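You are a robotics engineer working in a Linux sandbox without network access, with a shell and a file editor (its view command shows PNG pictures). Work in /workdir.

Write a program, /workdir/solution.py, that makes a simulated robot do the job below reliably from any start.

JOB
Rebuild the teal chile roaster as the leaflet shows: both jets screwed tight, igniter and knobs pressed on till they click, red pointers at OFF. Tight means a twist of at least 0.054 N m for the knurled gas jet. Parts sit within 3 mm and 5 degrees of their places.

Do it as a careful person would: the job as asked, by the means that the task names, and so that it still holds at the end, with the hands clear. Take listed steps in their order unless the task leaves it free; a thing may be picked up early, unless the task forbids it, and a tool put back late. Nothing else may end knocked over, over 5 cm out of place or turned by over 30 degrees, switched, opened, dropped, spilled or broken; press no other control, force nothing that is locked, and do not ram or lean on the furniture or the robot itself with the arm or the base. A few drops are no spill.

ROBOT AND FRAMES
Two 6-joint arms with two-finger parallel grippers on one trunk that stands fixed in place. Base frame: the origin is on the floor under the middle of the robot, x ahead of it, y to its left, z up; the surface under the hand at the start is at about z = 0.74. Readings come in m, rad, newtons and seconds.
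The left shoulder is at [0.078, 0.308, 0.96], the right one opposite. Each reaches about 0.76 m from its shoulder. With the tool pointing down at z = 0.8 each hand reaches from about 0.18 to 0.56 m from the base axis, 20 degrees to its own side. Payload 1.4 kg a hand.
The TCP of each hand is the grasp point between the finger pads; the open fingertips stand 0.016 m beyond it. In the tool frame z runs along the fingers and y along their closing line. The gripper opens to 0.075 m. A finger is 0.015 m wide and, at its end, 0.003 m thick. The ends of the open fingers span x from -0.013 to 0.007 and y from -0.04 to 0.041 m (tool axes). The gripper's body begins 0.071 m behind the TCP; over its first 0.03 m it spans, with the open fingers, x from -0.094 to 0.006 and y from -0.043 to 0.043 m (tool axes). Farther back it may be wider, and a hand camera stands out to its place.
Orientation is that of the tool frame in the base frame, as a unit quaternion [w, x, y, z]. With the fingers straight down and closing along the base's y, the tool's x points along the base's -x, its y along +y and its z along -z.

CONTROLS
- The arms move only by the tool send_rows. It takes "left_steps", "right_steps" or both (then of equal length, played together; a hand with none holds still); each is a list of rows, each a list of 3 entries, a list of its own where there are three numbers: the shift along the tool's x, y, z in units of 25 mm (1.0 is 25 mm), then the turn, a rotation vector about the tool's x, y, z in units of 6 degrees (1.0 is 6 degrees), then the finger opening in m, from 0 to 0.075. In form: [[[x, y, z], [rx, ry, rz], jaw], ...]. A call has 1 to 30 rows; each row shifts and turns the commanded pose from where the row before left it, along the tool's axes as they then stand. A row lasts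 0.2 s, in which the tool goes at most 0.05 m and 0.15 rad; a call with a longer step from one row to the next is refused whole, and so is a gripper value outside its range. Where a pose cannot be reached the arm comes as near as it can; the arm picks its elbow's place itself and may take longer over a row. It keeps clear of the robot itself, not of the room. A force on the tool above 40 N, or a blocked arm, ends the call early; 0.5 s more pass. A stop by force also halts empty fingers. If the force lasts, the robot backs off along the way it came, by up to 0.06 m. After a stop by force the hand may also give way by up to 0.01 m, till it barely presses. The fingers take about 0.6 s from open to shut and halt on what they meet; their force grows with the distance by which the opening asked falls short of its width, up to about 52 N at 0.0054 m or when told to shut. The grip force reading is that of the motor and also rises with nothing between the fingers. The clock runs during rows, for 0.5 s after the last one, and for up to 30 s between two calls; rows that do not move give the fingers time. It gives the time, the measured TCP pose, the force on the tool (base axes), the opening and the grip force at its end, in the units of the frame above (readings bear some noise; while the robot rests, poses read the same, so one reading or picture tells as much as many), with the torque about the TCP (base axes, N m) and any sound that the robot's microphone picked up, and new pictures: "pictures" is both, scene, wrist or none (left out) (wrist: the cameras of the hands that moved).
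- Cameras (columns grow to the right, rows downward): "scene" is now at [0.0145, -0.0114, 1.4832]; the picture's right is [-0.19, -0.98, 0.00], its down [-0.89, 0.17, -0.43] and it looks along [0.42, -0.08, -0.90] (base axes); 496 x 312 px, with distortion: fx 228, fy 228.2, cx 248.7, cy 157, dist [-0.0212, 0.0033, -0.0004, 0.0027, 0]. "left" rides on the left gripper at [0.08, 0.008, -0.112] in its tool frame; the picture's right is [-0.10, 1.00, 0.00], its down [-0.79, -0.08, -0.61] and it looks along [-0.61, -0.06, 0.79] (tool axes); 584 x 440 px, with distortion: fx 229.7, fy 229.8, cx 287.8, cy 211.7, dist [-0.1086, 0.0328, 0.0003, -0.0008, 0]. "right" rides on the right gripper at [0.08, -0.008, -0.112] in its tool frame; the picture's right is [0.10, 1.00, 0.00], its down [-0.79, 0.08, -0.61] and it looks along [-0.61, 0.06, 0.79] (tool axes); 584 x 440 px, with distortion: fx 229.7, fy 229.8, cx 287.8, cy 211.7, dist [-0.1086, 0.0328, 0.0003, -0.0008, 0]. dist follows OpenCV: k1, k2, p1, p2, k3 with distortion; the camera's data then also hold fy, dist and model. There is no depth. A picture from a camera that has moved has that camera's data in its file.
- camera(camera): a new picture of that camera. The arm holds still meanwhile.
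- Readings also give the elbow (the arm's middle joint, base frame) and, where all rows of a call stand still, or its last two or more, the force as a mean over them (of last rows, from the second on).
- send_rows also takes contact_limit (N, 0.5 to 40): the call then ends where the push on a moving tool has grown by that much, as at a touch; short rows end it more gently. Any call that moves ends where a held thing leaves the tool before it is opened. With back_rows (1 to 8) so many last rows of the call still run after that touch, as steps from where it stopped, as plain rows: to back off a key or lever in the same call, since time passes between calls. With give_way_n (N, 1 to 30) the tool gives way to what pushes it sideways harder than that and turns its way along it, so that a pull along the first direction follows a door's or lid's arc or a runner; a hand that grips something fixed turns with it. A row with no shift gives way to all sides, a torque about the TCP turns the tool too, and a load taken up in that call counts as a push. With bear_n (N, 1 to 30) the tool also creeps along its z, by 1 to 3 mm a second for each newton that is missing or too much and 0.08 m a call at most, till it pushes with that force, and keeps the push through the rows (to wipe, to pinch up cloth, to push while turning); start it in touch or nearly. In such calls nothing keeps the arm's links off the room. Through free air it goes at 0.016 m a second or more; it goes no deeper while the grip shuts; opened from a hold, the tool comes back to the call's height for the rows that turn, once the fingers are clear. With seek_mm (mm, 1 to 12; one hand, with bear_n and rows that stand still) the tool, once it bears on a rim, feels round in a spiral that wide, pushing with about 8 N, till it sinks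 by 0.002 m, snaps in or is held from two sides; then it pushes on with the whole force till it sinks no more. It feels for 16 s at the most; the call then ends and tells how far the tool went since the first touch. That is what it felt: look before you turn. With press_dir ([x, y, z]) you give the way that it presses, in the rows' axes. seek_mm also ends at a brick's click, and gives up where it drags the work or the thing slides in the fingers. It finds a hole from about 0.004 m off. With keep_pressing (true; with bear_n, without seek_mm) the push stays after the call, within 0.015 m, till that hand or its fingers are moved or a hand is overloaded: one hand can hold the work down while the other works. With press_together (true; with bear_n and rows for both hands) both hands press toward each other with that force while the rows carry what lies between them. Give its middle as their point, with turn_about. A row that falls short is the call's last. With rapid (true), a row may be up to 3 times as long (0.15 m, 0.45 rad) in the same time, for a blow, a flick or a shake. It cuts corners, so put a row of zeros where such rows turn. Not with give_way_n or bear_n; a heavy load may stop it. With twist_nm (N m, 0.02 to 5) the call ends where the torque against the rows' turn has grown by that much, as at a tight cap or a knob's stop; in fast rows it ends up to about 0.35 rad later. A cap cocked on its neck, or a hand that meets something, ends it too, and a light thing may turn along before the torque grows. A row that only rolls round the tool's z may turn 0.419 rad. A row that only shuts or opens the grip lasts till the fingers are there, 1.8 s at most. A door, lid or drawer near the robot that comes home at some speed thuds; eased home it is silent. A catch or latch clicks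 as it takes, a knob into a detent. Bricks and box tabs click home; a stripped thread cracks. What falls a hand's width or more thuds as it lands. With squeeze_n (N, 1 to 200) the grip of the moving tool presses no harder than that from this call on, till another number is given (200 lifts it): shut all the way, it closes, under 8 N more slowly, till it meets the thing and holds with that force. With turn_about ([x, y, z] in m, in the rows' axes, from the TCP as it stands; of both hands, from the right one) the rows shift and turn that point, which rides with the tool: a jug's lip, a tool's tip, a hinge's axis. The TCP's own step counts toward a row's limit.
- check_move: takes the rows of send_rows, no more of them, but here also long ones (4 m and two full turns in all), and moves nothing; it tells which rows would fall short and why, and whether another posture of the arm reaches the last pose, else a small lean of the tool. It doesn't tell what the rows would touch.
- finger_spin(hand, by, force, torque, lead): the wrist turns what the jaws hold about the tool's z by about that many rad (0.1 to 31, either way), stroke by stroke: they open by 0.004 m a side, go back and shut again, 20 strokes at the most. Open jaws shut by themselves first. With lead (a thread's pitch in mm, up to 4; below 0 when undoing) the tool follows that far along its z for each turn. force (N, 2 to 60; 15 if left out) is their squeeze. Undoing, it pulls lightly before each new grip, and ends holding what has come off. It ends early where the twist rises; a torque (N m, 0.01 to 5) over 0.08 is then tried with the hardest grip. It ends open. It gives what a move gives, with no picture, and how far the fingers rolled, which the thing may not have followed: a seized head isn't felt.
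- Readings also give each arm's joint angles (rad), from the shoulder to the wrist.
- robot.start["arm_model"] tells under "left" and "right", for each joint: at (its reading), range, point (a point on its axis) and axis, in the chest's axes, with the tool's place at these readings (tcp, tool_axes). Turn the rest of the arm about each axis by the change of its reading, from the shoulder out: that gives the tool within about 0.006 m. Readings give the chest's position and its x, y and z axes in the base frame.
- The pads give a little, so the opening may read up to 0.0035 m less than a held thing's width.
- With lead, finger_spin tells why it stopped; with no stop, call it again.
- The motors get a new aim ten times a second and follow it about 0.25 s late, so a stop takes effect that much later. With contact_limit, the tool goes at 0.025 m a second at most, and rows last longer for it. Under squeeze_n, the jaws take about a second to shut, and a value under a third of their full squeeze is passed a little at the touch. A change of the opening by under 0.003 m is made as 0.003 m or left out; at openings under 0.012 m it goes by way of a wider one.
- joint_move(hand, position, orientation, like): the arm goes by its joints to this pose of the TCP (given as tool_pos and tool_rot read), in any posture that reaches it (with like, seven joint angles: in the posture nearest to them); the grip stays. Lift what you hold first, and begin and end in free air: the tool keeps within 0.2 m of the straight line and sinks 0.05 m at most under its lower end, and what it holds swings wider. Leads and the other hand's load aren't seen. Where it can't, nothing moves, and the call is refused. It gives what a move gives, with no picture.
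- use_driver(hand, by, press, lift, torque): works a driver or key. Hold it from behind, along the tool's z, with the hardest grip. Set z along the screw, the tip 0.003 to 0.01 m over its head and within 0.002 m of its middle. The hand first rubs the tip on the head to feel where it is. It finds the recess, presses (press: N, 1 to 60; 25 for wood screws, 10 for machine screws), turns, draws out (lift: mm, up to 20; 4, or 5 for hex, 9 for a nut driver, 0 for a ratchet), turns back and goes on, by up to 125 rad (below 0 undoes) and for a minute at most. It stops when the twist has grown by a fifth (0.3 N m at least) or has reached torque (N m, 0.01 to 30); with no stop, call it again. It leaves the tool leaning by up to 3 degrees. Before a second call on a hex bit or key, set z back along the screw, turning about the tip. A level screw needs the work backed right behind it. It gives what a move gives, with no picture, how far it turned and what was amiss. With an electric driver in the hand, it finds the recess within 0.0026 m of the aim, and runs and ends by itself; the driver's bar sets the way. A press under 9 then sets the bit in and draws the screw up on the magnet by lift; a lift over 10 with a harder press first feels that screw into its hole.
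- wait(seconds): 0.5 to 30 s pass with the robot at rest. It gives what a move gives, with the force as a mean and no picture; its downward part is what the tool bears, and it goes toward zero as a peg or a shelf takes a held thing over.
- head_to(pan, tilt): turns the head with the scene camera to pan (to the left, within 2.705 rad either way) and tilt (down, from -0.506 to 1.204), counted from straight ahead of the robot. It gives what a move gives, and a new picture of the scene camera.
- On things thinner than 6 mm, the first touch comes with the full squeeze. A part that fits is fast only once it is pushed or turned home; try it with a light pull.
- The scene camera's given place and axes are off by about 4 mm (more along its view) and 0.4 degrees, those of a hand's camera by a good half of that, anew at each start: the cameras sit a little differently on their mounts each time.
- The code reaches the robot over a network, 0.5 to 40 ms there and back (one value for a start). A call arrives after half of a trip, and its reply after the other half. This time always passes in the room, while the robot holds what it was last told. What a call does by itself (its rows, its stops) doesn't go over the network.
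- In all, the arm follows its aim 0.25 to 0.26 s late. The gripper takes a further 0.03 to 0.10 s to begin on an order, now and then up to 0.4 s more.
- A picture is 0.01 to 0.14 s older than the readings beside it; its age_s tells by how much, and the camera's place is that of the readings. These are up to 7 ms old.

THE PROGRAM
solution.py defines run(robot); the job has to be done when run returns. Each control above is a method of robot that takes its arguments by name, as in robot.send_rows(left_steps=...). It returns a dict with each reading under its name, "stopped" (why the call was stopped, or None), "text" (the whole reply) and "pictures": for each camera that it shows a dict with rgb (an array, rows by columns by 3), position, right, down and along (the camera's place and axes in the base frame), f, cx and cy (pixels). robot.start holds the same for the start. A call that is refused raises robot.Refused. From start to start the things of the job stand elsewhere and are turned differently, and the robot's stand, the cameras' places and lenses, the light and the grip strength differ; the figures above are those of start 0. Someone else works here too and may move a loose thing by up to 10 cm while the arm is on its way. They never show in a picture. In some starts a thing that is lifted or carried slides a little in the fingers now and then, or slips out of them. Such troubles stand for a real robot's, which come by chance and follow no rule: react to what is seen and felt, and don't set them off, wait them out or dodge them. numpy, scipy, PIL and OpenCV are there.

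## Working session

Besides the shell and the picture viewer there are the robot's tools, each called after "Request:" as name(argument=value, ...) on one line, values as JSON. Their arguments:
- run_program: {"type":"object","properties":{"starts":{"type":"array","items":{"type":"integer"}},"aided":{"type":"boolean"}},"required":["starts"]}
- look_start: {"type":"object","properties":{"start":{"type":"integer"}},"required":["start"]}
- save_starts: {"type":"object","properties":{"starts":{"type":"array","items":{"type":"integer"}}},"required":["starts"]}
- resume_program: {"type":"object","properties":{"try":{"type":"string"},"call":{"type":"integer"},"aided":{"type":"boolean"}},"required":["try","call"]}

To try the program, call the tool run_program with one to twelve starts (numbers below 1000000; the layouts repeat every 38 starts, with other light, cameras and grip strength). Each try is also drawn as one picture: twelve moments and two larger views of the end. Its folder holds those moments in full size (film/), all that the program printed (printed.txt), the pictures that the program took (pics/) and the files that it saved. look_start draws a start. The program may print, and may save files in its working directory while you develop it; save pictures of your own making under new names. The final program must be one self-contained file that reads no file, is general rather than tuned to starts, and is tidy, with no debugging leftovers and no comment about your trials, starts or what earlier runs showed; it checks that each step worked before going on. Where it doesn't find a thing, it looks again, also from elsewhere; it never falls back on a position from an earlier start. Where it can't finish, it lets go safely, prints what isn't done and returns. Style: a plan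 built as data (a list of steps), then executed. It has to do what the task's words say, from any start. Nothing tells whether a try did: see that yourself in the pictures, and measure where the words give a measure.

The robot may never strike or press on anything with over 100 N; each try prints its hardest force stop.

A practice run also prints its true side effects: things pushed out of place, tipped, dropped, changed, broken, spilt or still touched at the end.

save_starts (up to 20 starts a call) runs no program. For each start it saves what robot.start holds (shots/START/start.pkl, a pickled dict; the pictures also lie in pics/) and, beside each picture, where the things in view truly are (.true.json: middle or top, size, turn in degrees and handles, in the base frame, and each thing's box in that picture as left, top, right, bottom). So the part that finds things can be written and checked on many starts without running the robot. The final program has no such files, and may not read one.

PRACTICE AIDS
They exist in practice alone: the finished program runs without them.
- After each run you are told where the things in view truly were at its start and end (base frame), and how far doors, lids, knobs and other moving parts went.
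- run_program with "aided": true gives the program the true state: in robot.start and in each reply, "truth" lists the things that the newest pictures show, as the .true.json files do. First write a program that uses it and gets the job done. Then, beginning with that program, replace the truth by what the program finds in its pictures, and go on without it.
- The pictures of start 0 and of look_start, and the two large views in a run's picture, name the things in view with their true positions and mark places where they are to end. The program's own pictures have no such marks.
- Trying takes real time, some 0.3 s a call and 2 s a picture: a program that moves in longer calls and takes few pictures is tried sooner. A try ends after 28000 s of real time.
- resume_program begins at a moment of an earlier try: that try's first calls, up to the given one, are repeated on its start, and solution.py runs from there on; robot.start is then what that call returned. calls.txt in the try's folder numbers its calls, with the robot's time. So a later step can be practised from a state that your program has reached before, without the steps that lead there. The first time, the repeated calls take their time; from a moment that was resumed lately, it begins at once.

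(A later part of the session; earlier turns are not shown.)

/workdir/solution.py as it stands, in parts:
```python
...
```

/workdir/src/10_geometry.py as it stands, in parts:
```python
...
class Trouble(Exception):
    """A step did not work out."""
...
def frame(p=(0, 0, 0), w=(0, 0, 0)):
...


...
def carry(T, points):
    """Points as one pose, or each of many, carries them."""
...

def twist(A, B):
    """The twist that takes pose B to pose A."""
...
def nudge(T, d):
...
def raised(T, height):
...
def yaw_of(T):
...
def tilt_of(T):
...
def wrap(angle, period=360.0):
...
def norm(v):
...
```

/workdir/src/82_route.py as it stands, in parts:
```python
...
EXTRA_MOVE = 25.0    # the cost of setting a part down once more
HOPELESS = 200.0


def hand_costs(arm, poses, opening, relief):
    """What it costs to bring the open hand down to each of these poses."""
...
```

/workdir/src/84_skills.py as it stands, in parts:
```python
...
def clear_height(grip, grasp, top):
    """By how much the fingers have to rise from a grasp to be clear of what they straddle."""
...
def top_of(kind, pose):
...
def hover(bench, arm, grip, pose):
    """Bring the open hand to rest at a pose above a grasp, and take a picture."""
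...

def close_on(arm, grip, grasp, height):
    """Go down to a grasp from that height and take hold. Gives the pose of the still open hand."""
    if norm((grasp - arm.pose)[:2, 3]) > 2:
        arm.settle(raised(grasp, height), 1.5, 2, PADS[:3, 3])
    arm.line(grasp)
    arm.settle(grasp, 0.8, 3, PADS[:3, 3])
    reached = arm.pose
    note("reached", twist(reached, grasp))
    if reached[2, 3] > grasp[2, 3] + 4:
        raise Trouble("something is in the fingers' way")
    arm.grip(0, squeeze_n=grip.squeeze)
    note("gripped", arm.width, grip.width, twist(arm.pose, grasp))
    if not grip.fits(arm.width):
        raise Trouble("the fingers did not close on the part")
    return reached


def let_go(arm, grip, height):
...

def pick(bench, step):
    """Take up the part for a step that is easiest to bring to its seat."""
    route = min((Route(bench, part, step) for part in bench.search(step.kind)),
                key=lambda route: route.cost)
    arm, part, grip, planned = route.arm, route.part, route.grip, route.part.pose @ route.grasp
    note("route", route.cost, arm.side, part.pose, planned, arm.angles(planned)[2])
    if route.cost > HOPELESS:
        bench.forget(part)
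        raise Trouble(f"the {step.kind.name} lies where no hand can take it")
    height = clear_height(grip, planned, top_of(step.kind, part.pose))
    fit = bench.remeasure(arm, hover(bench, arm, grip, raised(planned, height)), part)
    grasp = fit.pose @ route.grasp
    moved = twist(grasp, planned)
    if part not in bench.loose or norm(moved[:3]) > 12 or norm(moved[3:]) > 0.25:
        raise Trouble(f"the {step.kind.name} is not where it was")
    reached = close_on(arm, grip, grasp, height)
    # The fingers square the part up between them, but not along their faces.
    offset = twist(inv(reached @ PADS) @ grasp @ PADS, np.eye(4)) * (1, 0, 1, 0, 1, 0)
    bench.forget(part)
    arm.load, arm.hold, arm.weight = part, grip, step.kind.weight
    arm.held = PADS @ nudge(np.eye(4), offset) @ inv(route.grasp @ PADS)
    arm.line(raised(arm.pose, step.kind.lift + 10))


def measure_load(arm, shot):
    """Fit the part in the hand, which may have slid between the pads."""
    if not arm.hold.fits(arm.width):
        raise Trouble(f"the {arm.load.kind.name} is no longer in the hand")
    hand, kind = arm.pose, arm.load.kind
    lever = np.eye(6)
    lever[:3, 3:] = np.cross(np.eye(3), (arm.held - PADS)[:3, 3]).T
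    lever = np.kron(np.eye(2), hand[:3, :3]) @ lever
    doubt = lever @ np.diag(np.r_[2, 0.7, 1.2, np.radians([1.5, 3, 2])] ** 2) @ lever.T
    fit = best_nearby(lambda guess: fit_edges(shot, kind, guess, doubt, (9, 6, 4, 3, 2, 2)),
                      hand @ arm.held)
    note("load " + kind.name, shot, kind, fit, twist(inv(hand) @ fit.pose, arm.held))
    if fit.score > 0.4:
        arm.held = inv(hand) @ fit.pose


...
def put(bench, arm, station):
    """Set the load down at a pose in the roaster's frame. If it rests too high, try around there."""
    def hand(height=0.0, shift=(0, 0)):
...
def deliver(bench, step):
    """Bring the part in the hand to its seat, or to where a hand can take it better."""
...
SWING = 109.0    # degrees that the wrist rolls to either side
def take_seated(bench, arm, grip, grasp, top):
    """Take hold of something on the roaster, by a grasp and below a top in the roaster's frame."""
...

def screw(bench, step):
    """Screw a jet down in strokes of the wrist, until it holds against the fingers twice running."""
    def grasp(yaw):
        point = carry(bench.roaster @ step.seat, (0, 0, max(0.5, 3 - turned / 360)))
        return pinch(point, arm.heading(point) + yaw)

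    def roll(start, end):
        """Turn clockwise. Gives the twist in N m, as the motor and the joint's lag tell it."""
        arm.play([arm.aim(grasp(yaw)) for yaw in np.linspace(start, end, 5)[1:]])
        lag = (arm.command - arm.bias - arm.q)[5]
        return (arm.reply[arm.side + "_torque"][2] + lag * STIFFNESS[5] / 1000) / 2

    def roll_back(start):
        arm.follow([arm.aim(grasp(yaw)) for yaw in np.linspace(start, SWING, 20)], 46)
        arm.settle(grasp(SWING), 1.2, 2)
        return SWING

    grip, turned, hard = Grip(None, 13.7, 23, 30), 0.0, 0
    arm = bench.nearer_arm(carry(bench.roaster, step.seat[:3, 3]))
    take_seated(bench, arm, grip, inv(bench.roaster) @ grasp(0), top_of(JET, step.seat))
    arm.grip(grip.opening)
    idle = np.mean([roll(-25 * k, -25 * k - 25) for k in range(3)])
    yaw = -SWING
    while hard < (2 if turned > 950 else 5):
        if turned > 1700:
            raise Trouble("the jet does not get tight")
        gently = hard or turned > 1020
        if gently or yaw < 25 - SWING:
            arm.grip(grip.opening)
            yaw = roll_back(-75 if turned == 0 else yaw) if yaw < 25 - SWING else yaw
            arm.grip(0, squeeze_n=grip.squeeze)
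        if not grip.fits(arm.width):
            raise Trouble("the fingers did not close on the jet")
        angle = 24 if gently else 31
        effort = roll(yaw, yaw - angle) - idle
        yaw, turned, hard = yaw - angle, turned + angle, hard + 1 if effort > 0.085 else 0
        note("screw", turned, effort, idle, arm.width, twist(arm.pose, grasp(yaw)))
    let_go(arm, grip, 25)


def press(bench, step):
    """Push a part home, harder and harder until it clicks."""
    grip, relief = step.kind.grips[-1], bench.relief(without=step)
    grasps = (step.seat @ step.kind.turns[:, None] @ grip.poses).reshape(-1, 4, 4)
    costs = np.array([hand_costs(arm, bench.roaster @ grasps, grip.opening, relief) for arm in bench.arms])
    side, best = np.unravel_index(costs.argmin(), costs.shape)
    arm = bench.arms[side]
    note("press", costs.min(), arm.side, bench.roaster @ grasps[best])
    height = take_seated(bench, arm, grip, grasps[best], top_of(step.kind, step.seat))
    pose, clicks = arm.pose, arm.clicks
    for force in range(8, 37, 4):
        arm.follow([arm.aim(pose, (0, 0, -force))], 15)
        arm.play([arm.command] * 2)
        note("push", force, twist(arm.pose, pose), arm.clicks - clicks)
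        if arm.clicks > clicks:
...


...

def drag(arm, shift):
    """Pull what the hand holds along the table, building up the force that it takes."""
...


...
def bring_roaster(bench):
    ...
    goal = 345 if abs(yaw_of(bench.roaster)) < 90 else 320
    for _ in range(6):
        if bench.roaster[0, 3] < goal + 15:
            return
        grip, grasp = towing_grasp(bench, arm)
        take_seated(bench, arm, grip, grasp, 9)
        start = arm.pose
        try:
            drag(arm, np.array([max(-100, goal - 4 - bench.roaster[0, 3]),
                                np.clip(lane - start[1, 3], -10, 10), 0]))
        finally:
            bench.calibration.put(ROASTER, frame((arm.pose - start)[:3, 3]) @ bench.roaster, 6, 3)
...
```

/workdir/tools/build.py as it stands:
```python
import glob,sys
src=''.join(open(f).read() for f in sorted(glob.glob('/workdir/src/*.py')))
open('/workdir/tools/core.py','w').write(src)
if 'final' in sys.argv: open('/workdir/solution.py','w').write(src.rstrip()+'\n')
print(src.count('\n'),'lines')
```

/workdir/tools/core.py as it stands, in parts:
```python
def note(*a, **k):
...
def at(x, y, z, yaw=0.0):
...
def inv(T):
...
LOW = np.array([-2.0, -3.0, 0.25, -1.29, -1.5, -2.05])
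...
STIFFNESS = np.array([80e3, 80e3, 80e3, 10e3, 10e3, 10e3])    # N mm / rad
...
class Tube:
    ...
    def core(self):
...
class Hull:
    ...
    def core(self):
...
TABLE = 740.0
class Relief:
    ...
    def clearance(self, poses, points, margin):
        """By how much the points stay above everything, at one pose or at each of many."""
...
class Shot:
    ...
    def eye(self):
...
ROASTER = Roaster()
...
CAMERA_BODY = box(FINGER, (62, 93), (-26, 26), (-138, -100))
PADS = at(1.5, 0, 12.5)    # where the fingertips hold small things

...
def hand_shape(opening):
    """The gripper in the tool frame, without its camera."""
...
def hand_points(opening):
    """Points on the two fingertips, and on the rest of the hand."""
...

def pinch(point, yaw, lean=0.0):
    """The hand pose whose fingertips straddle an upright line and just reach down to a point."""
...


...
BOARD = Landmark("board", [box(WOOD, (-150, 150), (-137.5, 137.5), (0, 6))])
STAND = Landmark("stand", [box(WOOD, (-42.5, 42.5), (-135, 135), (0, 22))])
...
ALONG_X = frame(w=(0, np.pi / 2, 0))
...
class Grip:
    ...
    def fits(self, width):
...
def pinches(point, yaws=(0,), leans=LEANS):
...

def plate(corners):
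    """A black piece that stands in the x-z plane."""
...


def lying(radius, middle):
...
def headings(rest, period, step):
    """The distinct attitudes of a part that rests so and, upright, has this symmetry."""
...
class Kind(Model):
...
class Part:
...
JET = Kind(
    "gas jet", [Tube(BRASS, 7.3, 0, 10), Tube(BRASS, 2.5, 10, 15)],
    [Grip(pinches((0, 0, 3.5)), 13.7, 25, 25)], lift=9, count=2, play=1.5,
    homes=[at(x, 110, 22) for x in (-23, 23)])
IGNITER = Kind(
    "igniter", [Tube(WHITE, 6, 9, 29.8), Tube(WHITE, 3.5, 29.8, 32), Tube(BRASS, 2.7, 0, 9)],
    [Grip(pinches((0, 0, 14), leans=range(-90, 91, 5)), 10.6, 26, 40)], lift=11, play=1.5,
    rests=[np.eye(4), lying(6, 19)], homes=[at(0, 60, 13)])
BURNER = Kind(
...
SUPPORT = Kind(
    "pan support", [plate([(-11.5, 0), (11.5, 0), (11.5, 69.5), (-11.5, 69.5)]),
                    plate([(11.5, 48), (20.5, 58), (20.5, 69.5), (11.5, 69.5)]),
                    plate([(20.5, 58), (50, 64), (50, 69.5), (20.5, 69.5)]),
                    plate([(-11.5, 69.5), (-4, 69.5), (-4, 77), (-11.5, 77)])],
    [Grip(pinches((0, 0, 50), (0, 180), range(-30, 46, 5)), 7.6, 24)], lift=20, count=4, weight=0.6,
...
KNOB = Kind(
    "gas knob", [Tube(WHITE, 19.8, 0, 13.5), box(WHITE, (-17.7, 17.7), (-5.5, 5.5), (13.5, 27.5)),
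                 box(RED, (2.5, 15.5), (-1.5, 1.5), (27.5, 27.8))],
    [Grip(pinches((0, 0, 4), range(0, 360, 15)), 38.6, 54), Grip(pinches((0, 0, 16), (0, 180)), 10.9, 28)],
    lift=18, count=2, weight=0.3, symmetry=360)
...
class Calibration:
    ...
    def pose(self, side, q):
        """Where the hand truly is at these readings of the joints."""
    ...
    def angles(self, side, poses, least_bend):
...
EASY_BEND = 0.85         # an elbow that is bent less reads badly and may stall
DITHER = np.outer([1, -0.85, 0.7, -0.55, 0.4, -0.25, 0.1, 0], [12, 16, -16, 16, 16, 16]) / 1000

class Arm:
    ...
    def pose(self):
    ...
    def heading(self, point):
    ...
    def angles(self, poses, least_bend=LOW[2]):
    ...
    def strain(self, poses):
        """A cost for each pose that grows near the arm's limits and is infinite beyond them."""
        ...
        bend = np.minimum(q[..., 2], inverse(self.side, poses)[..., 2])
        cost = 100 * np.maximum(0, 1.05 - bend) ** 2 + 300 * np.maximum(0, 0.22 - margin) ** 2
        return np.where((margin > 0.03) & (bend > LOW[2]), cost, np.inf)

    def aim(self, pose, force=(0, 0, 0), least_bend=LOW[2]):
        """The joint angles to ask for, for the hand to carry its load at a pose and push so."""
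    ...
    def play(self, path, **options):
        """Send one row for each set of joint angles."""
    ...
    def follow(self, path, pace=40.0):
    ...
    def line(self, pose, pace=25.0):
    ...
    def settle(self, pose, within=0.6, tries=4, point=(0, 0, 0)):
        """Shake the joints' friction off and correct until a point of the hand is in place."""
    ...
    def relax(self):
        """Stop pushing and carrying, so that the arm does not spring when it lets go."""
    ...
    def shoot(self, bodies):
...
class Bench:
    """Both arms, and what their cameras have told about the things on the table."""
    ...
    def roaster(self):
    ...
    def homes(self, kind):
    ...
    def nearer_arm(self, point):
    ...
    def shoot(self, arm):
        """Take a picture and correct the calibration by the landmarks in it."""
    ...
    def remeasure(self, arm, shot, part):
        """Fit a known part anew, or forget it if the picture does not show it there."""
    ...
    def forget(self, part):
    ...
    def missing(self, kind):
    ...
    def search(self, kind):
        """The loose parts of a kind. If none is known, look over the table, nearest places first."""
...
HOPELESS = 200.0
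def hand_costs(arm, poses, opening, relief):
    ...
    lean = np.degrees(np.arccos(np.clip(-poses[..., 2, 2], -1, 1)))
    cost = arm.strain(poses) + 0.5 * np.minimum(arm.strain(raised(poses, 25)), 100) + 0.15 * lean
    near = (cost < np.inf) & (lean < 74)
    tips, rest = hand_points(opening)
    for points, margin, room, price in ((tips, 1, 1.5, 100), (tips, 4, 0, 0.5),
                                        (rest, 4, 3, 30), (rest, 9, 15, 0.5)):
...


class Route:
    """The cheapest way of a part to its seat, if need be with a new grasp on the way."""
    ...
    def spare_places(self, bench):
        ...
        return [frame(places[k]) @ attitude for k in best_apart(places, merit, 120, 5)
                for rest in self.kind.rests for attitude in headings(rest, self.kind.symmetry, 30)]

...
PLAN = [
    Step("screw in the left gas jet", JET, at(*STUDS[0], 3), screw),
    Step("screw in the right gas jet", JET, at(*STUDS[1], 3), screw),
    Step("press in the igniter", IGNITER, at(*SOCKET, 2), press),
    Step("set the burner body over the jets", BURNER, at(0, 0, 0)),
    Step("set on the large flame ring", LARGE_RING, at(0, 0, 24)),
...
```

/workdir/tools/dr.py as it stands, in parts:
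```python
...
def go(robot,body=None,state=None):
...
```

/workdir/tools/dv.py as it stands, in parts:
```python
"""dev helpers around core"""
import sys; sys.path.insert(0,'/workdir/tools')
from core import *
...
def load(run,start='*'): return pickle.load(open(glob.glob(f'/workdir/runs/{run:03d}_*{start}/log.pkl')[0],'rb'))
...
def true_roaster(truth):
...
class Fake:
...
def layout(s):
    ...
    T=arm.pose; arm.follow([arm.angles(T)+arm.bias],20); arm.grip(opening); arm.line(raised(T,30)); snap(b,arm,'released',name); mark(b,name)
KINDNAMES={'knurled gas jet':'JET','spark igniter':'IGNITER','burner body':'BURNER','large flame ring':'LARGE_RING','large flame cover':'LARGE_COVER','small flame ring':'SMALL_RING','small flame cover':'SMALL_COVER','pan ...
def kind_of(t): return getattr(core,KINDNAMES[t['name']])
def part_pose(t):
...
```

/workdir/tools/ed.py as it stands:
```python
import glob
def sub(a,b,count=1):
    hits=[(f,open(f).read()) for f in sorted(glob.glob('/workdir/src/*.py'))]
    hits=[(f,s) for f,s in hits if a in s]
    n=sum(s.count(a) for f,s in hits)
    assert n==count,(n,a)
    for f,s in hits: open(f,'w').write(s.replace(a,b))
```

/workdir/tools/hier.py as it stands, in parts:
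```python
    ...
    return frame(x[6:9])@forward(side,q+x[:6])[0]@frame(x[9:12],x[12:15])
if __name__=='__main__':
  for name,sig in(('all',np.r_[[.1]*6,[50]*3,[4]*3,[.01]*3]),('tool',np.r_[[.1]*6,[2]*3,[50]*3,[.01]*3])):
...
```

```bash
cd /workdir/tools; cat > /tmp/e.py <<'E'
import sys; sys.path.insert(0,'/workdir/tools')
from ed import sub
# self collision
sub('''DITHER = np.outer(''','''TRUNK = (170, 860)       # the hand is kept ahead of this x or above this z
DITHER = np.outer(''')
sub('''        cost = 100 * np.maximum(0, 1.05 - bend) ** 2 + 300 * np.maximum(0, 0.22 - margin) ** 2
        return np.where((margin > 0.03) & (bend > LOW[2]), cost, np.inf)
''','''        room = (carry(poses, HAND_CORNERS)[..., ::2] - TRUNK).max(-1).min(-1)
        cost = (100 * np.maximum(0, 1.05 - bend) ** 2 + 300 * np.maximum(0, 0.22 - margin) ** 2
                + 0.1 * np.maximum(0, 25 - room) ** 2 + 20 * np.maximum(0, -2.0 - q[..., 1]))
        return np.where((margin > 0.03) & (bend > LOW[2]) & (room > 5), cost, np.inf)
''')
sub('''def pinch(point, yaw, lean=0.0):''','''HAND_CORNERS = np.unique(np.vstack([solid.corners for solid in [*hand_shape(40), CAMERA_BODY]]) // 20 * 20 + 10, axis=0)


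def pinch(point, yaw, lean=0.0):''')
sub('''HAND_CORNERS = np.unique(np.vstack([solid.corners for solid in [*hand_shape(40), CAMERA_BODY]]) // 20 * 20 + 10, axis=0)


''','')
sub('''PADS = at(1.5, 0, 12.5)''','''HAND_CORNERS = np.array([(x, sign * y, z) for sign in (1, -1) for x, y, z in (
    (5, 22, 16), (-12, 25, 7), (-34, 31, -20), (6, 31, -20), (-60, 36, -40), (-100, 45, -57),
    (7, 45, -66), (-100, 45, -101), (93, 26, -100), (93, 26, -138))])
PADS = at(1.5, 0, 12.5)''')
# lying igniter
sub('''def plate(corners):''','''def table_pinches(rest, places, yaws, leans):
    """Grasps on a part that lies so, with the fingertips just off the table."""
    return inv(rest) @ np.vstack([pinches((x, y, 1.7), yaws, leans) for x, y in places])


def plate(corners):''')
sub('''IGNITER = Kind(''','''FALLEN = lying(6, 19)
IGNITER = Kind(''')
sub('''    [Grip(pinches((0, 0, 14), leans=range(-90, 91, 5)), 10.6, 26, 40)], lift=11, play=1.5,
    rests=[np.eye(4), lying(6, 19)], homes=[at(0, 60, 13)])''','''    [Grip(table_pinches(FALLEN, [(-3, y) for y in (-2, 0, 2)], (75, 90, 105, 255, 270, 285), (0, 20, 40)),
          31.5, 42, 25),
     Grip(table_pinches(FALLEN, [(x, 0) for x in (-5, 0, 6)], (0, 180), range(-30, 56, 5)), 10.6, 19, 40),
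     Grip(pinches((0, 0, 14), leans=range(-45, 56, 5)), 10.6, 26, 40)],
    lift=11, play=1.5, rests=[np.eye(4), FALLEN], homes=[at(0, 60, 13)])''')
sub('''                for rest in self.kind.rests for attitude in headings(rest, self.kind.symmetry, 30)]''',
'''                for attitude in headings(self.kind.rests[-1], self.kind.symmetry, 30)]''')
sub('''    cost = arm.strain(poses) + 0.5 * np.minimum(arm.strain(raised(poses, 25)), 100) + 0.15 * lean
''','''    gaze = np.degrees(np.arccos(np.clip(poses[..., 2, :3] @ (0.54, 0, -0.84), -1, 1)))
    cost = (arm.strain(poses) + 0.5 * np.minimum(arm.strain(raised(poses, 25)), 100)
            + 0.15 * lean + 0.3 * np.maximum(0, gaze - 80))
''')
sub('''((tips, 1, 1.5, 100), (tips, 4, 0, 0.5),''','''((tips, 1, 1.5, 100), (tips, 2, 0, 2), (tips, 4, 0, 0.5),''')
# drag
sub('''        if bench.roaster[0, 3] < goal + 15:''','''        if bench.roaster[0, 3] < goal + 18:''')
sub('''            drag(arm, np.array([max(-100, goal - 4 - bench.roaster[0, 3]),
                                np.clip(lane - start[1, 3], -10, 10), 0]))
        finally:''','''            drag(arm, np.array([max(-100, goal - bench.roaster[0, 3]) - STRETCH,
                                np.clip(lane - start[1, 3], -10, 10), 0]))
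            arm.relax()
        finally:''')
sub('''def drag(arm, shift):''','''STRETCH = 12.0    # by so much the arm gives before the roaster follows


def drag(arm, shift):''')
# screw
s=open('/workdir/src/84_skills.py').read()
a=s.index('def screw(bench, step):'); b=s.index('def press(bench, step):')
s=s[:a]+'''def screw(bench, step):
    """Screw a jet down in strokes of the wrist, until it holds against three fresh grips running."""
    def grasp(yaw):
        point = carry(bench.roaster @ step.seat, (0, 0, max(0.5, 3 - turned / 360)))
        return pinch(point, arm.heading(point) + yaw)

    def roll(start, angle):
        """Turn clockwise. Gives the twist in N m, as the motor and the joint's lag tell it."""
        arm.play([arm.aim(grasp(yaw)) for yaw in np.linspace(start, start - angle, angle // 8 + 2)[1:]])
        lag = (arm.command - arm.bias - arm.q)[5]
        return (arm.reply[arm.side + "_torque"][2] + lag * STIFFNESS[5] / 1000) / 2

    def regrip(yaw):
        """Open, roll back if the wrist is near its limit, and close again."""
        arm.relax()
        arm.grip(grip.opening)
        if yaw < 31 - SWING:
            arm.follow([arm.aim(grasp(back)) for back in np.linspace(yaw, SWING, 20)], 46)
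            yaw = SWING
        arm.settle(grasp(yaw), 1.2, 2)
        arm.grip(0, squeeze_n=grip.squeeze)
        if not grip.fits(arm.width):
            raise Trouble("the fingers did not close on the jet")
        return yaw

    grip, turned, holds, last_hold = Grip(None, 13.7, 23, 30), 0, 0, 0
    arm = bench.nearer_arm(carry(bench.roaster, step.seat[:3, 3]))
    take_seated(bench, arm, grip, inv(bench.roaster) @ grasp(-20), top_of(JET, step.seat))
    arm.grip(grip.opening)
    idle, yaw = np.mean([roll(start, 20) for start in (-20, -40, -60)]), -80
    while holds < 3:
        if turned > 1700:
            raise Trouble("the jet does not get tight")
        if yaw < 31 - SWING or (holds and last_hold == turned):
            yaw = regrip(yaw)
        angle = 31 if 45 < turned < 1000 and not holds else 8
        effort = roll(yaw, angle) - idle
        yaw, turned = yaw - angle, turned + angle
        if effort > 0.1:
            holds, last_hold = holds + 1, turned
        elif turned > last_hold + 32:
            holds = 0
        note("screw", turned, effort, idle, arm.width, twist(arm.pose, grasp(yaw)))
    let_go(arm, grip, 25)


'''+s[b:]
open('/workdir/src/84_skills.py','w').write(s)
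E
python /tmp/e.py && python build.py
cat > fake.py <<'E'
import sys; sys.path.insert(0,'/workdir/tools')
from dv import *
core.note=lambda *a:None
START=pickle.load(open('/workdir/shots/0/start.pkl','rb'))
def fake_bench(s,drag=True,L=None,flip=0):
    b=Bench(Fake(START)); L=L or layout(s); c=b.calibration; rng=np.random.default_rng(s)
    R=true_roaster(L)
    if drag: R[0,3]=352 if abs(yaw_of(R))<90 else 327
    c.put(ROASTER,R,1,1)
    sup=sorted([part_pose(t) for t in L if t['name']=='pan support'],key=lambda T:T[1,3])
    S=sup[0]@at(0,109,-6); S=at(*S[:2,3],740,wrap(yaw_of(S),180)); c.put(STAND,S,1,1); c.put(BOARD,at(S[0,3]+112,S[1,3]+590,740),1,1)
    for t in L:
        if t['name'] in KINDNAMES:
            T=part_pose(t); k=kind_of(t)
            if k is IGNITER and t['tilt']>45: T=at(*(1000*np.array(t['centre'][:2])),740,t['yaw']+180*flip)@at(3,0,0)@k.rests[1]
            if k is KNOB: T=T@at(0,0,0,rng.choice([0,180]))
            if k is not SUPPORT: b.loose.append(Part(k,T))
    b.loose+=[Part(SUPPORT,h) for h in b.homes(SUPPORT)]
    for k in(JET,IGNITER):
        for h in b.homes(k):
            if b.missing(k) and all(norm((p.pose-h)[:3,3])>10 for p in b.loose): b.loose.append(Part(k,h))
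    return b
def lean(T): return np.degrees(np.arccos(-T[2,2]))*(1 if T[2,0]<=0 else -1)
def plan(b,step):
    txt=''
    for n in range(5):
        r=min((Route(b,p,step) for p in b.loose if p.kind is step.kind),key=lambda r:r.cost)
        if r.cost>HOPELESS: txt+=' FAIL%.0f'%r.cost; break
        a=r.arm; W=r.part.pose@r.grasp; a.hold=r.grip; a.held=inv(r.grasp); a.load=r.part; b.loose.remove(r.part)
        d=Route(b,r.part,step); a.load=None; b.loose.append(r.part); V=d.station@r.grasp
        txt+=('%.0f'%r.cost if n==0 else '+')+a.side[0].upper()+'%s%.0f/%.1f>%.0f'%('abc'[step.kind.grips.index(r.grip)],lean(W),a.angles(W)[2],lean(V))
        r.part.pose=d.station
        if d.final: break
    b.loose.remove(r.part); b.fitted.append(step); return txt
if __name__=='__main__':
    for s in map(int,sys.argv[1:]):
        b=fake_bench(s); t0=time.time()
        print(s,' '.join(plan(b,step) for step in PLAN),'t%.0f'%(time.time()-t0),flush=True)
E
cat > /tmp/a.py <<'E'
import sys; sys.path.insert(0,'/workdir/tools')
from fake import *
for s in (1,3,9,10,11,12,13,17,18,20,23,24,25,26,27,29,31,32,33):
    t0=time.time(); print(s,[plan(fake_bench(s,flip=f),PLAN[2]) for f in (0,1)],'%.0f'%(time.time()-t0),flush=True)
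E
timeout 560 python /tmp/a.py
```

```text
1900 lines
1 ['57Ra40/2.2>-5+Rb-30/1.4>60', '54Ra40/2.2>-5+Rb50/2.2>-40'] 20
3 ['22Rb50/2.1>-40', ' FAIL362'] 5
9 ['59Rb25/2.0>25+Rb50/2.2>-40', '95Rb-10/2.0>-10+Rb-30/2.1>60'] 20
10 [' FAIL364', ' FAIL364'] 9
11 ['63Rb25/2.0>25+Rb-30/2.2>60', ' FAIL296'] 14
12 ['129Ra-0/0.9>-0+Rb50/2.2>-40', '131Ra0/0.9>0+Rb-30/2.1>60'] 19
13 ['27Rb50/2.2>-40', '87Ra40/2.3>40+Ra-0/2.2>-0+Rb50/2.2>-40'] 18
17 ['49Rb-30/2.1>60', '87Ra40/2.3>40+Rb0/2.0>0+Rb50/2.2>-40'] 22
18 ['21Rb50/2.4>-40', '99Rb50/2.3>50+Lb-30/2.0>60'] 9
20 ['56Ra40/2.1>-5+Rb50/2.2>-40', '58Ra40/2.1>-5+Rb-30/1.4>60'] 18
23 ['20Rb50/2.3>-40', '79Rb40/2.1>40+Lb-30/2.3>60'] 10
24 ['80Ra40/2.4>40+Rb-25/1.6>65', '94Ra40/2.4>40+Ra0/2.3>0+Rb-30/2.0>60'] 29
25 ['54Ra40/2.2>-5+Rb50/2.2>-40', '56Ra40/2.2>-5+Rb-30/1.7>60'] 18
26 ['62Ra40/2.1>40+Rb50/1.6>-40', '64Ra40/2.1>40+Rb-30/1.4>60'] 19
27 ['57Rb10/1.0>10+Rb50/2.2>-40', '53Rb10/1.0>10+Rb-30/2.1>60'] 18
29 ['52Ra5/1.0>5+Rb50/2.2>-40', '54Ra5/1.0>5+Rb-30/2.1>60'] 18
31 ['62Ra40/2.3>-5+Rb50/2.2>-40', '64Ra40/2.3>-5+Rb-30/2.1>60'] 18
32 [' FAIL368', ' FAIL370'] 8
33 ['120Rb-15/0.6>-15+Rb-30/2.1>60', '47Rb5/1.1>5+Rb50/2.2>-40'] 18
```

```bash
cd /workdir/tools; cat > /tmp/e.py <<'E'
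import sys; sys.path.insert(0,'/workdir/tools')
from ed import sub
s=open('/workdir/src/84_skills.py').read()
a=s.index('def pick(bench, step):'); b=s.index('def measure_load(')
s=s[:a]+'''def approach(bench, arm, part, grip, grasp):
    """Measure a part anew from above a grasp on it. Gives the hand's pose for it and the height."""
    planned = part.pose @ grasp
    height = clear_height(grip, planned, top_of(part.kind, part.pose))
    pose = bench.remeasure(arm, hover(bench, arm, grip, raised(planned, height)), part).pose @ grasp
    moved = twist(pose, planned)
    if part not in bench.loose or norm(moved[:3]) > 12 or norm(moved[3:]) > 0.25:
        raise Trouble(f"the {part.kind.name} is not where it was")
    return pose, height


def pick(bench, route):
    arm, part, grip = route.arm, route.part, route.grip
    grasp, height = approach(bench, arm, part, grip, route.grasp)
    reached = close_on(arm, grip, grasp, height)
    # The fingers square the part up between them, but not along their faces.
    offset = twist(inv(reached @ PADS) @ grasp @ PADS, np.eye(4)) * (1, 0, 1, 0, 1, 0)
    bench.forget(part)
    arm.load, arm.hold, arm.weight = part, grip, part.kind.weight
    arm.held = PADS @ nudge(np.eye(4), offset) @ inv(route.grasp @ PADS)
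    arm.line(raised(arm.pose, part.kind.lift + 10))


def rake(bench, part):
    """Roll a lying part out into the open, with one fingertip behind it and the other ahead."""
    route = Rake(bench, part)
    note("rake", route.cost, route.arm.side, route.start)
    if route.cost > 2 * HOPELESS:
        bench.forget(part)
        raise Trouble(f"no finger gets behind the {part.kind.name}")
    arm, grip = route.arm, route.grip
    start, height = approach(bench, arm, part, grip, inv(part.pose) @ route.start)
    reach_down(arm, start, height)
    arm.line(frame(route.pull) @ start, 5)
    part.pose = frame(route.pull) @ part.pose
    arm.line(raised(arm.pose, height + 10))
    bench.remeasure(arm, bench.shoot(arm), part)


def fetch(bench, step):
    """Take up the part for a step that is easiest to bring to its seat, or first set it free."""
    route = min((Route(bench, part, step) for part in bench.search(step.kind)),
                key=lambda route: route.cost)
    note("route", route.cost, route.arm.side, route.part.pose, route.part.pose @ route.grasp)
    if route.cost > CRAMPED and tilt_of(route.part.pose) > 80:
        rake(bench, route.part)
    elif route.cost < HOPELESS:
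        pick(bench, route)
    else:
        bench.forget(route.part)
        raise Trouble(f"the {step.kind.name} lies where no hand can take it")


'''+s[b:]
open('/workdir/src/84_skills.py','w').write(s)
sub('''def close_on(arm, grip, grasp, height):
    """Go down to a grasp from that height and take hold. Gives the pose of the still open hand."""
    if norm''','''def reach_down(arm, grasp, height):
    """Bring the open hand down to a grasp from that height."""
    if norm''')
sub('''    reached = arm.pose
    note("reached", twist(reached, grasp))
    if reached[2, 3] > grasp[2, 3] + 4:
        raise Trouble("something is in the fingers' way")
''','''    note("reached", twist(arm.pose, grasp))
    if arm.pose[2, 3] > grasp[2, 3] + 4:
        raise Trouble("something is in the fingers' way")


def close_on(arm, grip, grasp, height):
    """Go down to a grasp and take hold. Gives the pose of the still open hand."""
    reach_down(arm, grasp, height)
    reached = arm.pose
''')
sub('''    for _ in range(6):
        if not bench.carrier:
            pick(bench, step)
        deliver(bench, step)
''','''    for _ in range(12):
        (deliver if bench.carrier else fetch)(bench, step)
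''')
sub('''HOPELESS = 200.0
''','''CRAMPED, HOPELESS = 80.0, 200.0
''')
s=open('/workdir/src/82_route.py').read()
s=s.rstrip()+'''


class Rake:
    """The best way to put a fingertip behind a lying part and roll it away from what is near."""

    grip = Grip(None, 0, 20)

    def __init__(self, bench, part):
        relief = bench.relief(without=part)
        middle = carry(part.pose, part.kind.shape[0].core().mean(0))
        ground = at(*middle[:2], middle[2] - part.kind.radius, yaw_of(part.pose @ inv(ALONG_X)))
        options = list(itertools.product((-6, 0, 6), (60, 75, 90, 105, 120), (0, 180), (3, 5, 7),
                                         (0, 10), (90, 270), (-15, 0, 15, 30)))
        lanes = np.array([ground @ at(x, 0, 0, yaw + back) for x, yaw, back, *_ in options])
        starts = lanes @ [at(-gap, 0, 7) @ frame(w=(0, np.radians(tilt), 0))
                          @ pinch((self.grip.opening / 2, 0, 0), yaw, lean)
                          for *_, gap, tilt, yaw, lean in options]
        pulls = 40 * lanes[:, :3, 0]
        ends = starts + np.pad(pulls[..., None], ((0, 0), (0, 1), (3, 0)))
        crowding = sum(relief.height(middle + pulls, margin) > TABLE + 8 for margin in (15, 25, 35))
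        extra = 20 * crowding + [0.1 * abs(yaw - 90) - 3 * gap for _, yaw, _, gap, *_ in options]
        costs = np.array([sum(hand_costs(arm, poses, self.grip.opening, relief) for poses in (starts, ends))
                          for arm in bench.arms]) + extra
        side, best = np.unravel_index(costs.argmin(), costs.shape)
        self.cost, self.arm, self.start, self.pull = costs.min(), bench.arms[side], starts[best], pulls[best]
        self.option = options[best]


'''
open('/workdir/src/82_route.py','w').write(s)
E
python /tmp/e.py && python build.py
cat > /tmp/a.py <<'E'
import sys; sys.path.insert(0,'/workdir/tools')
from fake import *
for s in (1,3,10,11,12,13,17,18,24,32,33):
  for f in (0,1):
    b=fake_bench(s,flip=f); p=[p for p in b.loose if p.kind is IGNITER][0]
    r=Rake(b,p); p.pose=frame(r.pull)@p.pose
    print(s,'%.0f'%r.cost,r.arm.side,r.option,r.pull,plan(b,PLAN[2]),flush=True)
E
timeout 560 python /tmp/a.py
```

```text
1958 lines
1 -1 right (-6, 90, 0, 3, 10, 90, 0) [-40.    0.7   0. ] 46Rb0/1.7>0+Rb50/2.2>-40
1 -1 right (-6, 90, 180, 3, 10, 90, 0) [-40.    0.7   0. ] 23Rb50/1.7>-40
3 -19 right (6, 105, 180, 7, 0, 90, 0) [-37.3  14.3   0. ] 21Rb50/2.2>-40
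3 -12 right (-6, 120, 0, 5, 0, 90, 0) [-39.8   4.2   0. ] 49Rb0/1.9>0+Rb-30/1.9>60
10 -7 right (6, 90, 180, 5, 0, 90, 15) [ 38.6 -10.4   0. ] 124Ra20/1.2>20+Rb-30/2.5>60
10 -4 right (-6, 90, 0, 5, 0, 90, 15) [ 38.6 -10.4   0. ] 125Ra20/1.2>20+Rb-30/1.6>60
11 -16 right (6, 75, 0, 7, 10, 270, 0) [-33.2 -22.4   0. ] 49Ra-0/1.8>-0+Rb-30/2.2>60
11 -14 right (-6, 75, 180, 7, 0, 270, 0) [-33.2 -22.4   0. ] 49Ra-0/1.8>-0+Rb-30/2.2>60
12 2 right (6, 90, 180, 3, 0, 90, 15) [ 38.6 -10.4   0. ] 140Ra13/0.8>40+Ra0/2.2>0+Rb50/2.2>-40
12 11 right (-6, 105, 0, 3, 0, 90, 15) [40.  0.  0.] 127Ra13/0.8>40+Rb-25/1.5>65
13 -19 right (6, 105, 180, 7, 0, 90, 0) [-39.4   6.9   0. ] 21Rb50/2.4>-40
13 -10 right (-6, 105, 0, 7, 10, 270, 30) [-39.4   6.9   0. ] 48Rb0/1.8>0+Rb50/2.2>-40
17 -16 right (6, 105, 180, 7, 10, 90, 0) [-39.6   5.6   0. ] 21Rb50/2.3>-40
17 -11 right (-6, 105, 0, 7, 10, 90, 0) [-39.6   5.6   0. ] 46Rb0/1.8>0+Rb50/2.2>-40
18 -18 right (6, 120, 180, 7, 0, 90, 0) [-37.3  14.3   0. ] 23Rb50/2.5>-40
18 -13 right (-6, 120, 0, 7, 0, 90, 0) [-37.3  14.3   0. ] 49Rb5/1.9>5+Lb50/2.3>-40
24 -7 right (6, 90, 180, 5, 10, 90, 0) [-37.6  13.7   0. ] 21Rb50/2.1>-40
24 -1 right (-6, 90, 0, 3, 10, 90, 0) [-37.6  13.7   0. ] 51Rb0/2.0>0+Rb-30/2.0>60
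32 177 right (-6, 90, 0, 3, 0, 90, 15) [39.8 -4.2  0. ] 115Ra20/1.2>5+Rb50/2.2>-40
32 157 right (6, 120, 180, 3, 0, 270, 0) [36.5 16.3  0. ] 59Rb20/1.0>20+Rb-30/2.1>60
33 -12 right (-6, 90, 180, 7, 0, 270, 15) [29.3 27.3  0. ] 50Rb10/1.0>10+Rb50/2.2>-40
33 -15 right (6, 105, 0, 7, 0, 270, 15) [21.2 33.9  0. ] 50Rb10/1.0>10+Rb50/2.2>-40
```

```bash
cd /workdir/tools; cat > /tmp/a.py <<'E'
import sys; sys.path.insert(0,'/workdir/tools')
from fake import *
for s in (10,12,32):
  for d in (15,22,30,40):
    b=fake_bench(s); p=[p for p in b.loose if p.kind is IGNITER][0]
    r=Rake(b,p); p.pose=frame(r.pull*d/40)@p.pose; rel=b.relief(without=p); out=[]
    for g in IGNITER.grips:
        a=b.arms[1]; P=p.pose@IGNITER.turns[:,None]@g.poses; c=hand_costs(a,P,g.opening,rel); T=P[np.unravel_index(c.argmin(),c.shape)]
        tips,rest=hand_points(g.opening)
        out.append('%.0f (lean %.0f strain %.0f bend %.2f tips %.1f rest %.1f)'%(c.min(),lean(T),a.strain(T),a.angles(T)[2],rel.clearance(T,tips,1),rel.clearance(T,rest,4)))
    print(s,d,p.pose[:3,3],*out[:2],flush=True)
E
timeout 560 python /tmp/a.py
```

```text
10 15 [ 510.3 -266.3  746. ] 7 (lean 7 strain 1 bend 0.97 tips 1.7 rest 28.4) 369 (lean -25 strain 0 bend 1.03 tips -2.1 rest 10.5)
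10 22 [ 517.1 -268.1  746. ] 425 (lean -5 strain 53 bend 0.35 tips -1.8 rest 34.4) 15 (lean 10 strain 0 bend 1.03 tips 1.7 rest 29.9)
10 30 [ 524.8 -270.2  746. ] 181 (lean 26 strain 0 bend 1.31 tips -0.2 rest 12.8) 9 (lean 0 strain 4 bend 0.86 tips 1.7 rest 30.7)
10 40 [ 534.5 -272.8  746. ] 54 (lean 20 strain 0 bend 1.24 tips 1.0 rest 8.7) 429 (lean -18 strain 33 bend 0.48 tips -2.1 rest 12.6)
12 15 [ 507.3 -312.3  746. ] 13 (lean -0 strain 8 bend 0.77 tips 1.7 rest 30.7) 299 (lean -29 strain 0 bend 1.08 tips -1.4 rest 10.1)
12 22 [ 514.1 -314.1  746. ] 5 (lean 7 strain 1 bend 0.94 tips 1.7 rest 28.4) 367 (lean -29 strain 0 bend 1.03 tips -2.1 rest 15.6)
12 30 [ 521.8 -316.2  746. ] 11 (lean 20 strain 0 bend 1.29 tips 1.7 rest 20.5) 3 (lean 10 strain 0 bend 1.03 tips 1.7 rest 29.9)
12 40 [ 531.5 -318.8  746. ] 59 (lean 13 strain 4 bend 0.85 tips 1.0 rest 29.4) 444 (lean -18 strain 42 bend 0.42 tips -2.1 rest 12.6)
32 15 [ 513.6 -184.7  746. ] 11 (lean 7 strain 2 bend 0.91 tips 1.7 rest 36.3) 372 (lean -25 strain 0 bend 1.02 tips -2.1 rest 5.5)
32 22 [ 520.6 -185.4  746. ] 19 (lean 5 strain 5 bend 0.84 tips 2.9 rest 39.1) 371 (lean -21 strain 0 bend 1.08 tips -2.1 rest 10.6)
32 30 [ 528.5 -186.2  746. ] 293 (lean 10 strain 1 bend 0.95 tips -1.3 rest 39.5) 3 (lean 10 strain 1 bend 0.96 tips 1.7 rest 25.4)
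32 40 [ 538.5 -187.3  746. ] 67 (lean 20 strain 0 bend 1.18 tips 1.0 rest 28.5) 479 (lean 52 strain 26 bend 0.54 tips -2.7 rest 3.1)
```

```bash
cd /workdir/tools; cat > /tmp/a.py <<'E'
import sys; sys.path.insert(0,'/workdir/tools')
from fake import *
ims=[]
for s in (10,12,32):
    b=fake_bench(s); m=b.relief().maps[0][150:750,250:1250]
    ims.append(cv2.applyColorMap(np.clip((m-740)**.5*24,0,255).astype(np.uint8),cv2.COLORMAP_JET)[::-1,::-1][:,300:])
    print([(p.kind.name,p.pose[:3,3]) for p in b.loose if p.pose[1,3]<0 and p.pose[0,3]>490])
cv2.imwrite('/workdir/v/a.png',np.hstack(ims))
E
timeout 560 python /tmp/a.py
```

```text
[('roasting screen', array([ 622., -264.,  740.])), ('igniter', array([ 495.9, -262.5,  746. ]))]
[('roasting screen', array([ 623., -298.,  740.])), ('igniter', array([ 492.9, -308.5,  746. ]))]
[('roasting screen', array([ 622., -214.,  740.])), ('igniter', array([ 498.7, -183.1,  746. ]))]
```

View /workdir/v/a.png

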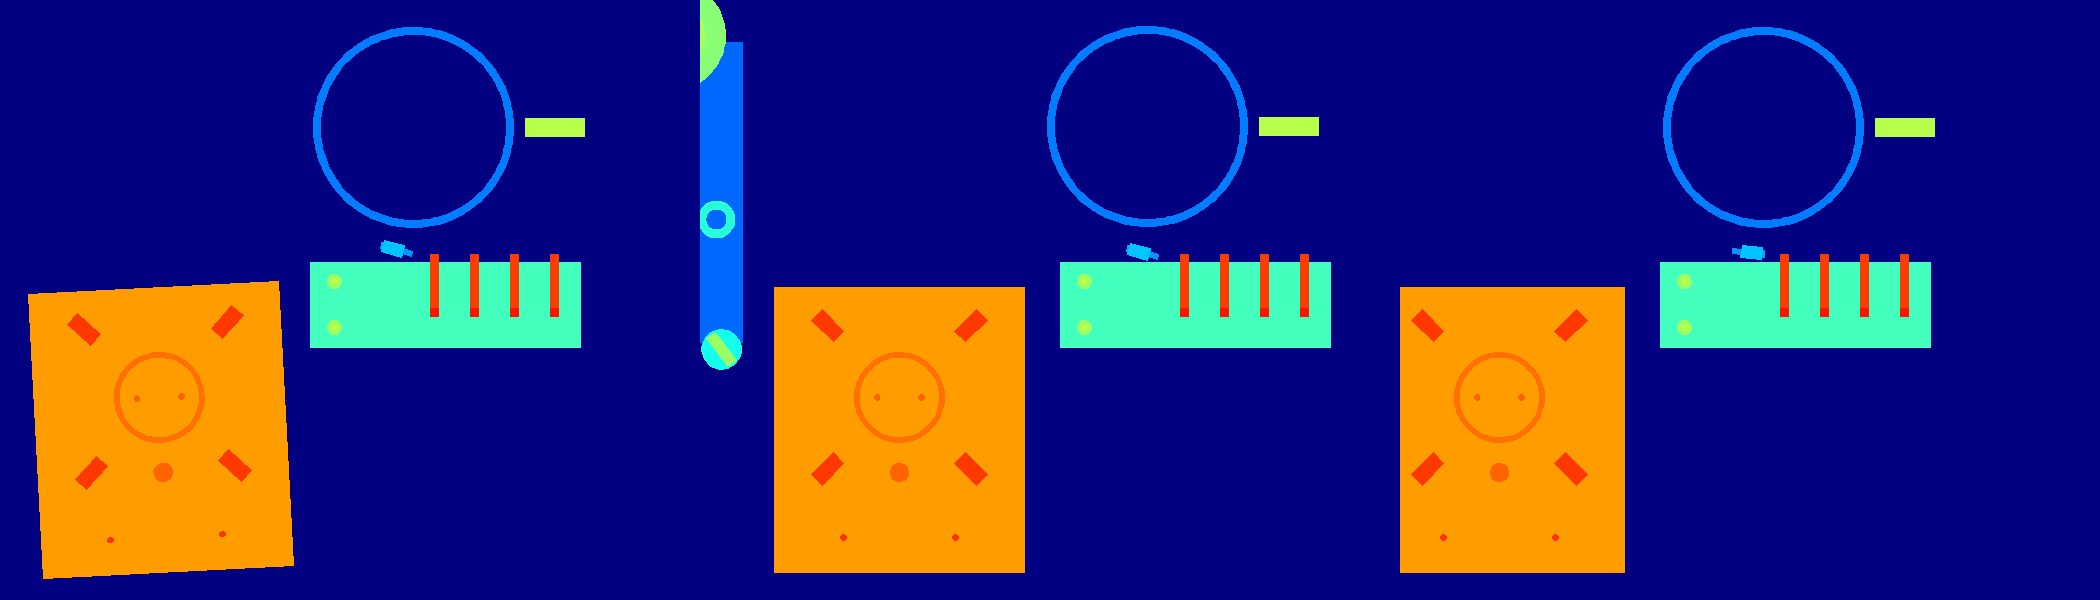

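```bash
cd /workdir/tools; cat > /tmp/e.py <<'E'
import sys; sys.path.insert(0,'/workdir/tools')
from ed import sub
s=open('/workdir/src/82_route.py').read()
s=s[:s.index('class Rake:')]+'''RAKE = Grip(np.array([at(-gap, 0, 7) @ frame(w=(0, np.radians(tilt), 0)) @ pinch((9, 0, 0), yaw, lean)
                      for gap in (3, 5, 7) for tilt in (0, 10) for yaw in (90, 270) for lean in (-15, 0, 15, 30)]),
            0, 18)


def plan_rake(bench, part):
    """Cost, arm, first pose and pull of the best way to roll a lying part to where it can be taken."""
    kind, relief, options = part.kind, bench.relief(without=part), []
    middle = carry(part.pose, kind.shape[0].core().mean(0))
    ground = at(*middle[:2], middle[2] - kind.radius, yaw_of(part.pose @ inv(ALONG_X)))
    for arm, heading in itertools.product(bench.arms, (60, 75, 90, 105, 120, 240, 255, 270, 285, 300)):
        way = (ground @ at(0, 0, 0, heading))[:3, 0]
        starts = np.vstack([ground @ at(x, 0, 0, heading) @ RAKE.poses for x in (-6, 0, 6)])
        lead = np.tile(carry(RAKE.poses, PADS[:3, 3][None])[:, 0, 0], 3)
        first = hand_costs(arm, starts, RAKE.opening, relief) + 3 * lead + 0.1 * abs(heading % 180 - 90)
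        for length in (8, 13, 20, 30, 42) if first.min() < 2 * HOPELESS else ():
            pull = frame(length * way)
            cost = first + hand_costs(arm, pull @ starts, RAKE.opening, relief) + min(
                hand_costs(arm, pull @ part.pose @ grip.poses, grip.opening, relief).min() for grip in kind.grips)
            options.append((cost.min() - 0.1 * length, arm, starts[cost.argmin()], pull))
    return min(options, key=lambda option: option[0], default=(np.inf, None, None, None))


'''
open('/workdir/src/82_route.py','w').write(s)
sub('''    route = Rake(bench, part)
    note("rake", route.cost, route.arm.side, route.start)
    if route.cost > 2 * HOPELESS:''','''    cost, arm, start, pull = plan_rake(bench, part)
    note("rake", cost, start, pull)
    if cost > 2 * HOPELESS:''')
sub('''    arm, grip = route.arm, route.grip
    start, height = approach(bench, arm, part, grip, inv(part.pose) @ route.start)
    reach_down(arm, start, height)
    arm.line(frame(route.pull) @ start, 5)
    part.pose = frame(route.pull) @ part.pose
''','''    start, height = approach(bench, arm, part, RAKE, inv(part.pose) @ start)
    reach_down(arm, start, height)
    arm.line(pull @ start, 4)
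    arm.settle(pull @ start, tries=1)
    part.pose = pull @ part.pose
''')
E
python /tmp/e.py && python build.py
cat > /tmp/a.py <<'E'
import sys; sys.path.insert(0,'/workdir/tools')
from fake import *
for s in (1,3,10,11,12,13,24,32,33):
  for f in (0,1):
    b=fake_bench(s,flip=f); p=[p for p in b.loose if p.kind is IGNITER][0]
    c,a,st,pull=plan_rake(b,p); p.pose=pull@p.pose
    print(s,'%.0f'%c,a.side,fmt(st),pull[:3,3],plan(b,PLAN[2]),flush=True)
E
timeout 560 python /tmp/a.py
```

```text
1955 lines
1 23 right (434.3 -267.9 761.2 | yaw 89.0 tilt 10.0) [-42.    0.7   0. ] 46Rb0/1.7>0+Rb50/2.2>-40
1 23 right (434.4 -262.7 761.2 | yaw 89.0 tilt 10.0) [-42.    0.7   0. ] 24Rb50/1.7>-40
3 3 right (384.1 -353.3 763.0 | yaw 0.0 tilt 0.0) [-39.2  15.1   0. ] 21Rb50/2.2>-40
3 12 right (386.3 -348.2 763.0 | yaw 0.0 tilt 0.0) [-41.8   4.4   0. ] 49Rb0/1.9>0+Rb-30/1.9>60
10 23 right (504.0 -242.0 764.1 | yaw 45.0 tilt 15.0) [ 5.7 -5.7  0. ] 51Rb0/1.0>0+Rb-30/2.2>60
10 29 right (506.0 -247.8 764.1 | yaw 75.0 tilt 15.0) [ 40.6 -10.9   0. ] 59Ra10/0.9>-5+Rb-30/2.2>60
11 5 right (379.4 -222.7 763.0 | yaw 90.0 tilt 0.0) [-34.8 -23.5   0. ] 49Ra-0/1.8>-0+Rb-30/2.2>60
11 12 right (382.8 -227.2 763.0 | yaw 0.0 tilt 0.0) [-39.7 -13.7   0. ] 49Ra-0/1.8>-0+Rb-30/2.2>60
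12 35 right (504.7 -287.1 763.0 | yaw 0.0 tilt 0.0) [ 5.7 -5.7  0. ] 52Rb0/1.1>0+Rb50/2.2>-40
12 50 right (503.7 -292.3 764.1 | yaw 90.0 tilt 15.0) [20.  0.  0.] 60Ra7/1.0>7+Rb-30/1.4>60
13 4 right (385.8 -236.6 763.0 | yaw 180.0 tilt 0.0) [-41.4   7.3   0. ] 21Rb50/2.4>-40
13 14 right (386.7 -230.1 763.0 | yaw -104.0 tilt 0.0) [-41.4   7.3   0. ] 48Rb0/1.8>0+Rb50/2.2>-40
24 17 right (390.0 -315.0 761.2 | yaw 70.0 tilt 10.0) [-39.5  14.4   0. ] 21Rb50/2.1>-40
24 25 right (390.4 -310.2 761.2 | yaw 85.0 tilt 10.0) [-41.8   3.7   0. ] 51Rb0/2.0>0+Rb-30/2.0>60
32 107 right (505.2 -205.1 762.3 | yaw 151.2 tilt 18.0) [19.9 -2.1  0. ] 61Ra5/0.9>5+Rb50/2.2>-40
32 62 right (504.1 -196.3 762.3 | yaw 121.2 tilt 18.0) [ 24.3 -17.6   0. ] 64Rb5/0.9>5+Rb50/2.2>-40
33 12 right (500.6 -229.5 764.1 | yaw -17.0 tilt 15.0) [12.3 40.2  0. ] 48Rb5/1.0>5+Rb50/2.2>-40
33 9 right (506.7 -234.2 764.1 | yaw -47.0 tilt 15.0) [21.9 20.5  0. ] 50Rb10/1.0>10+Rb50/2.2>-40
```

```bash
cd /workdir/tools; cat > /tmp/e.py <<'E'
import sys; sys.path.insert(0,'/workdir/tools')
from ed import sub
sub('''        first = hand_costs(arm, starts, RAKE.opening, relief) + 3 * lead + 0.1 * abs(heading % 180 - 90)
        for length in (8, 13, 20, 30, 42) if first.min() < 2 * HOPELESS else ():
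            pull = frame(length * way)
            cost = first + hand_costs(arm, pull @ starts, RAKE.opening, relief) + min(
''','''        first = hand_costs(arm, starts, RAKE.opening, relief) + 3 * lead + 0.1 * abs(heading % 180 - 90)
        worst = 0
        for length in (8, 13, 20, 30, 42) if first.min() < 2 * HOPELESS else ():
            pull = frame(length * way)
            worst = np.maximum(worst, hand_costs(arm, pull @ starts, RAKE.opening, relief))
            cost = first + worst + min(
''')
E
python /tmp/e.py && python build.py; cat > ../solution.py <<'E'
import sys; sys.path.insert(0,'/workdir/tools')
from dr import *
def run(robot):
    core.PATIENCE=5; go(robot)
E
```

```text
1957 lines
```

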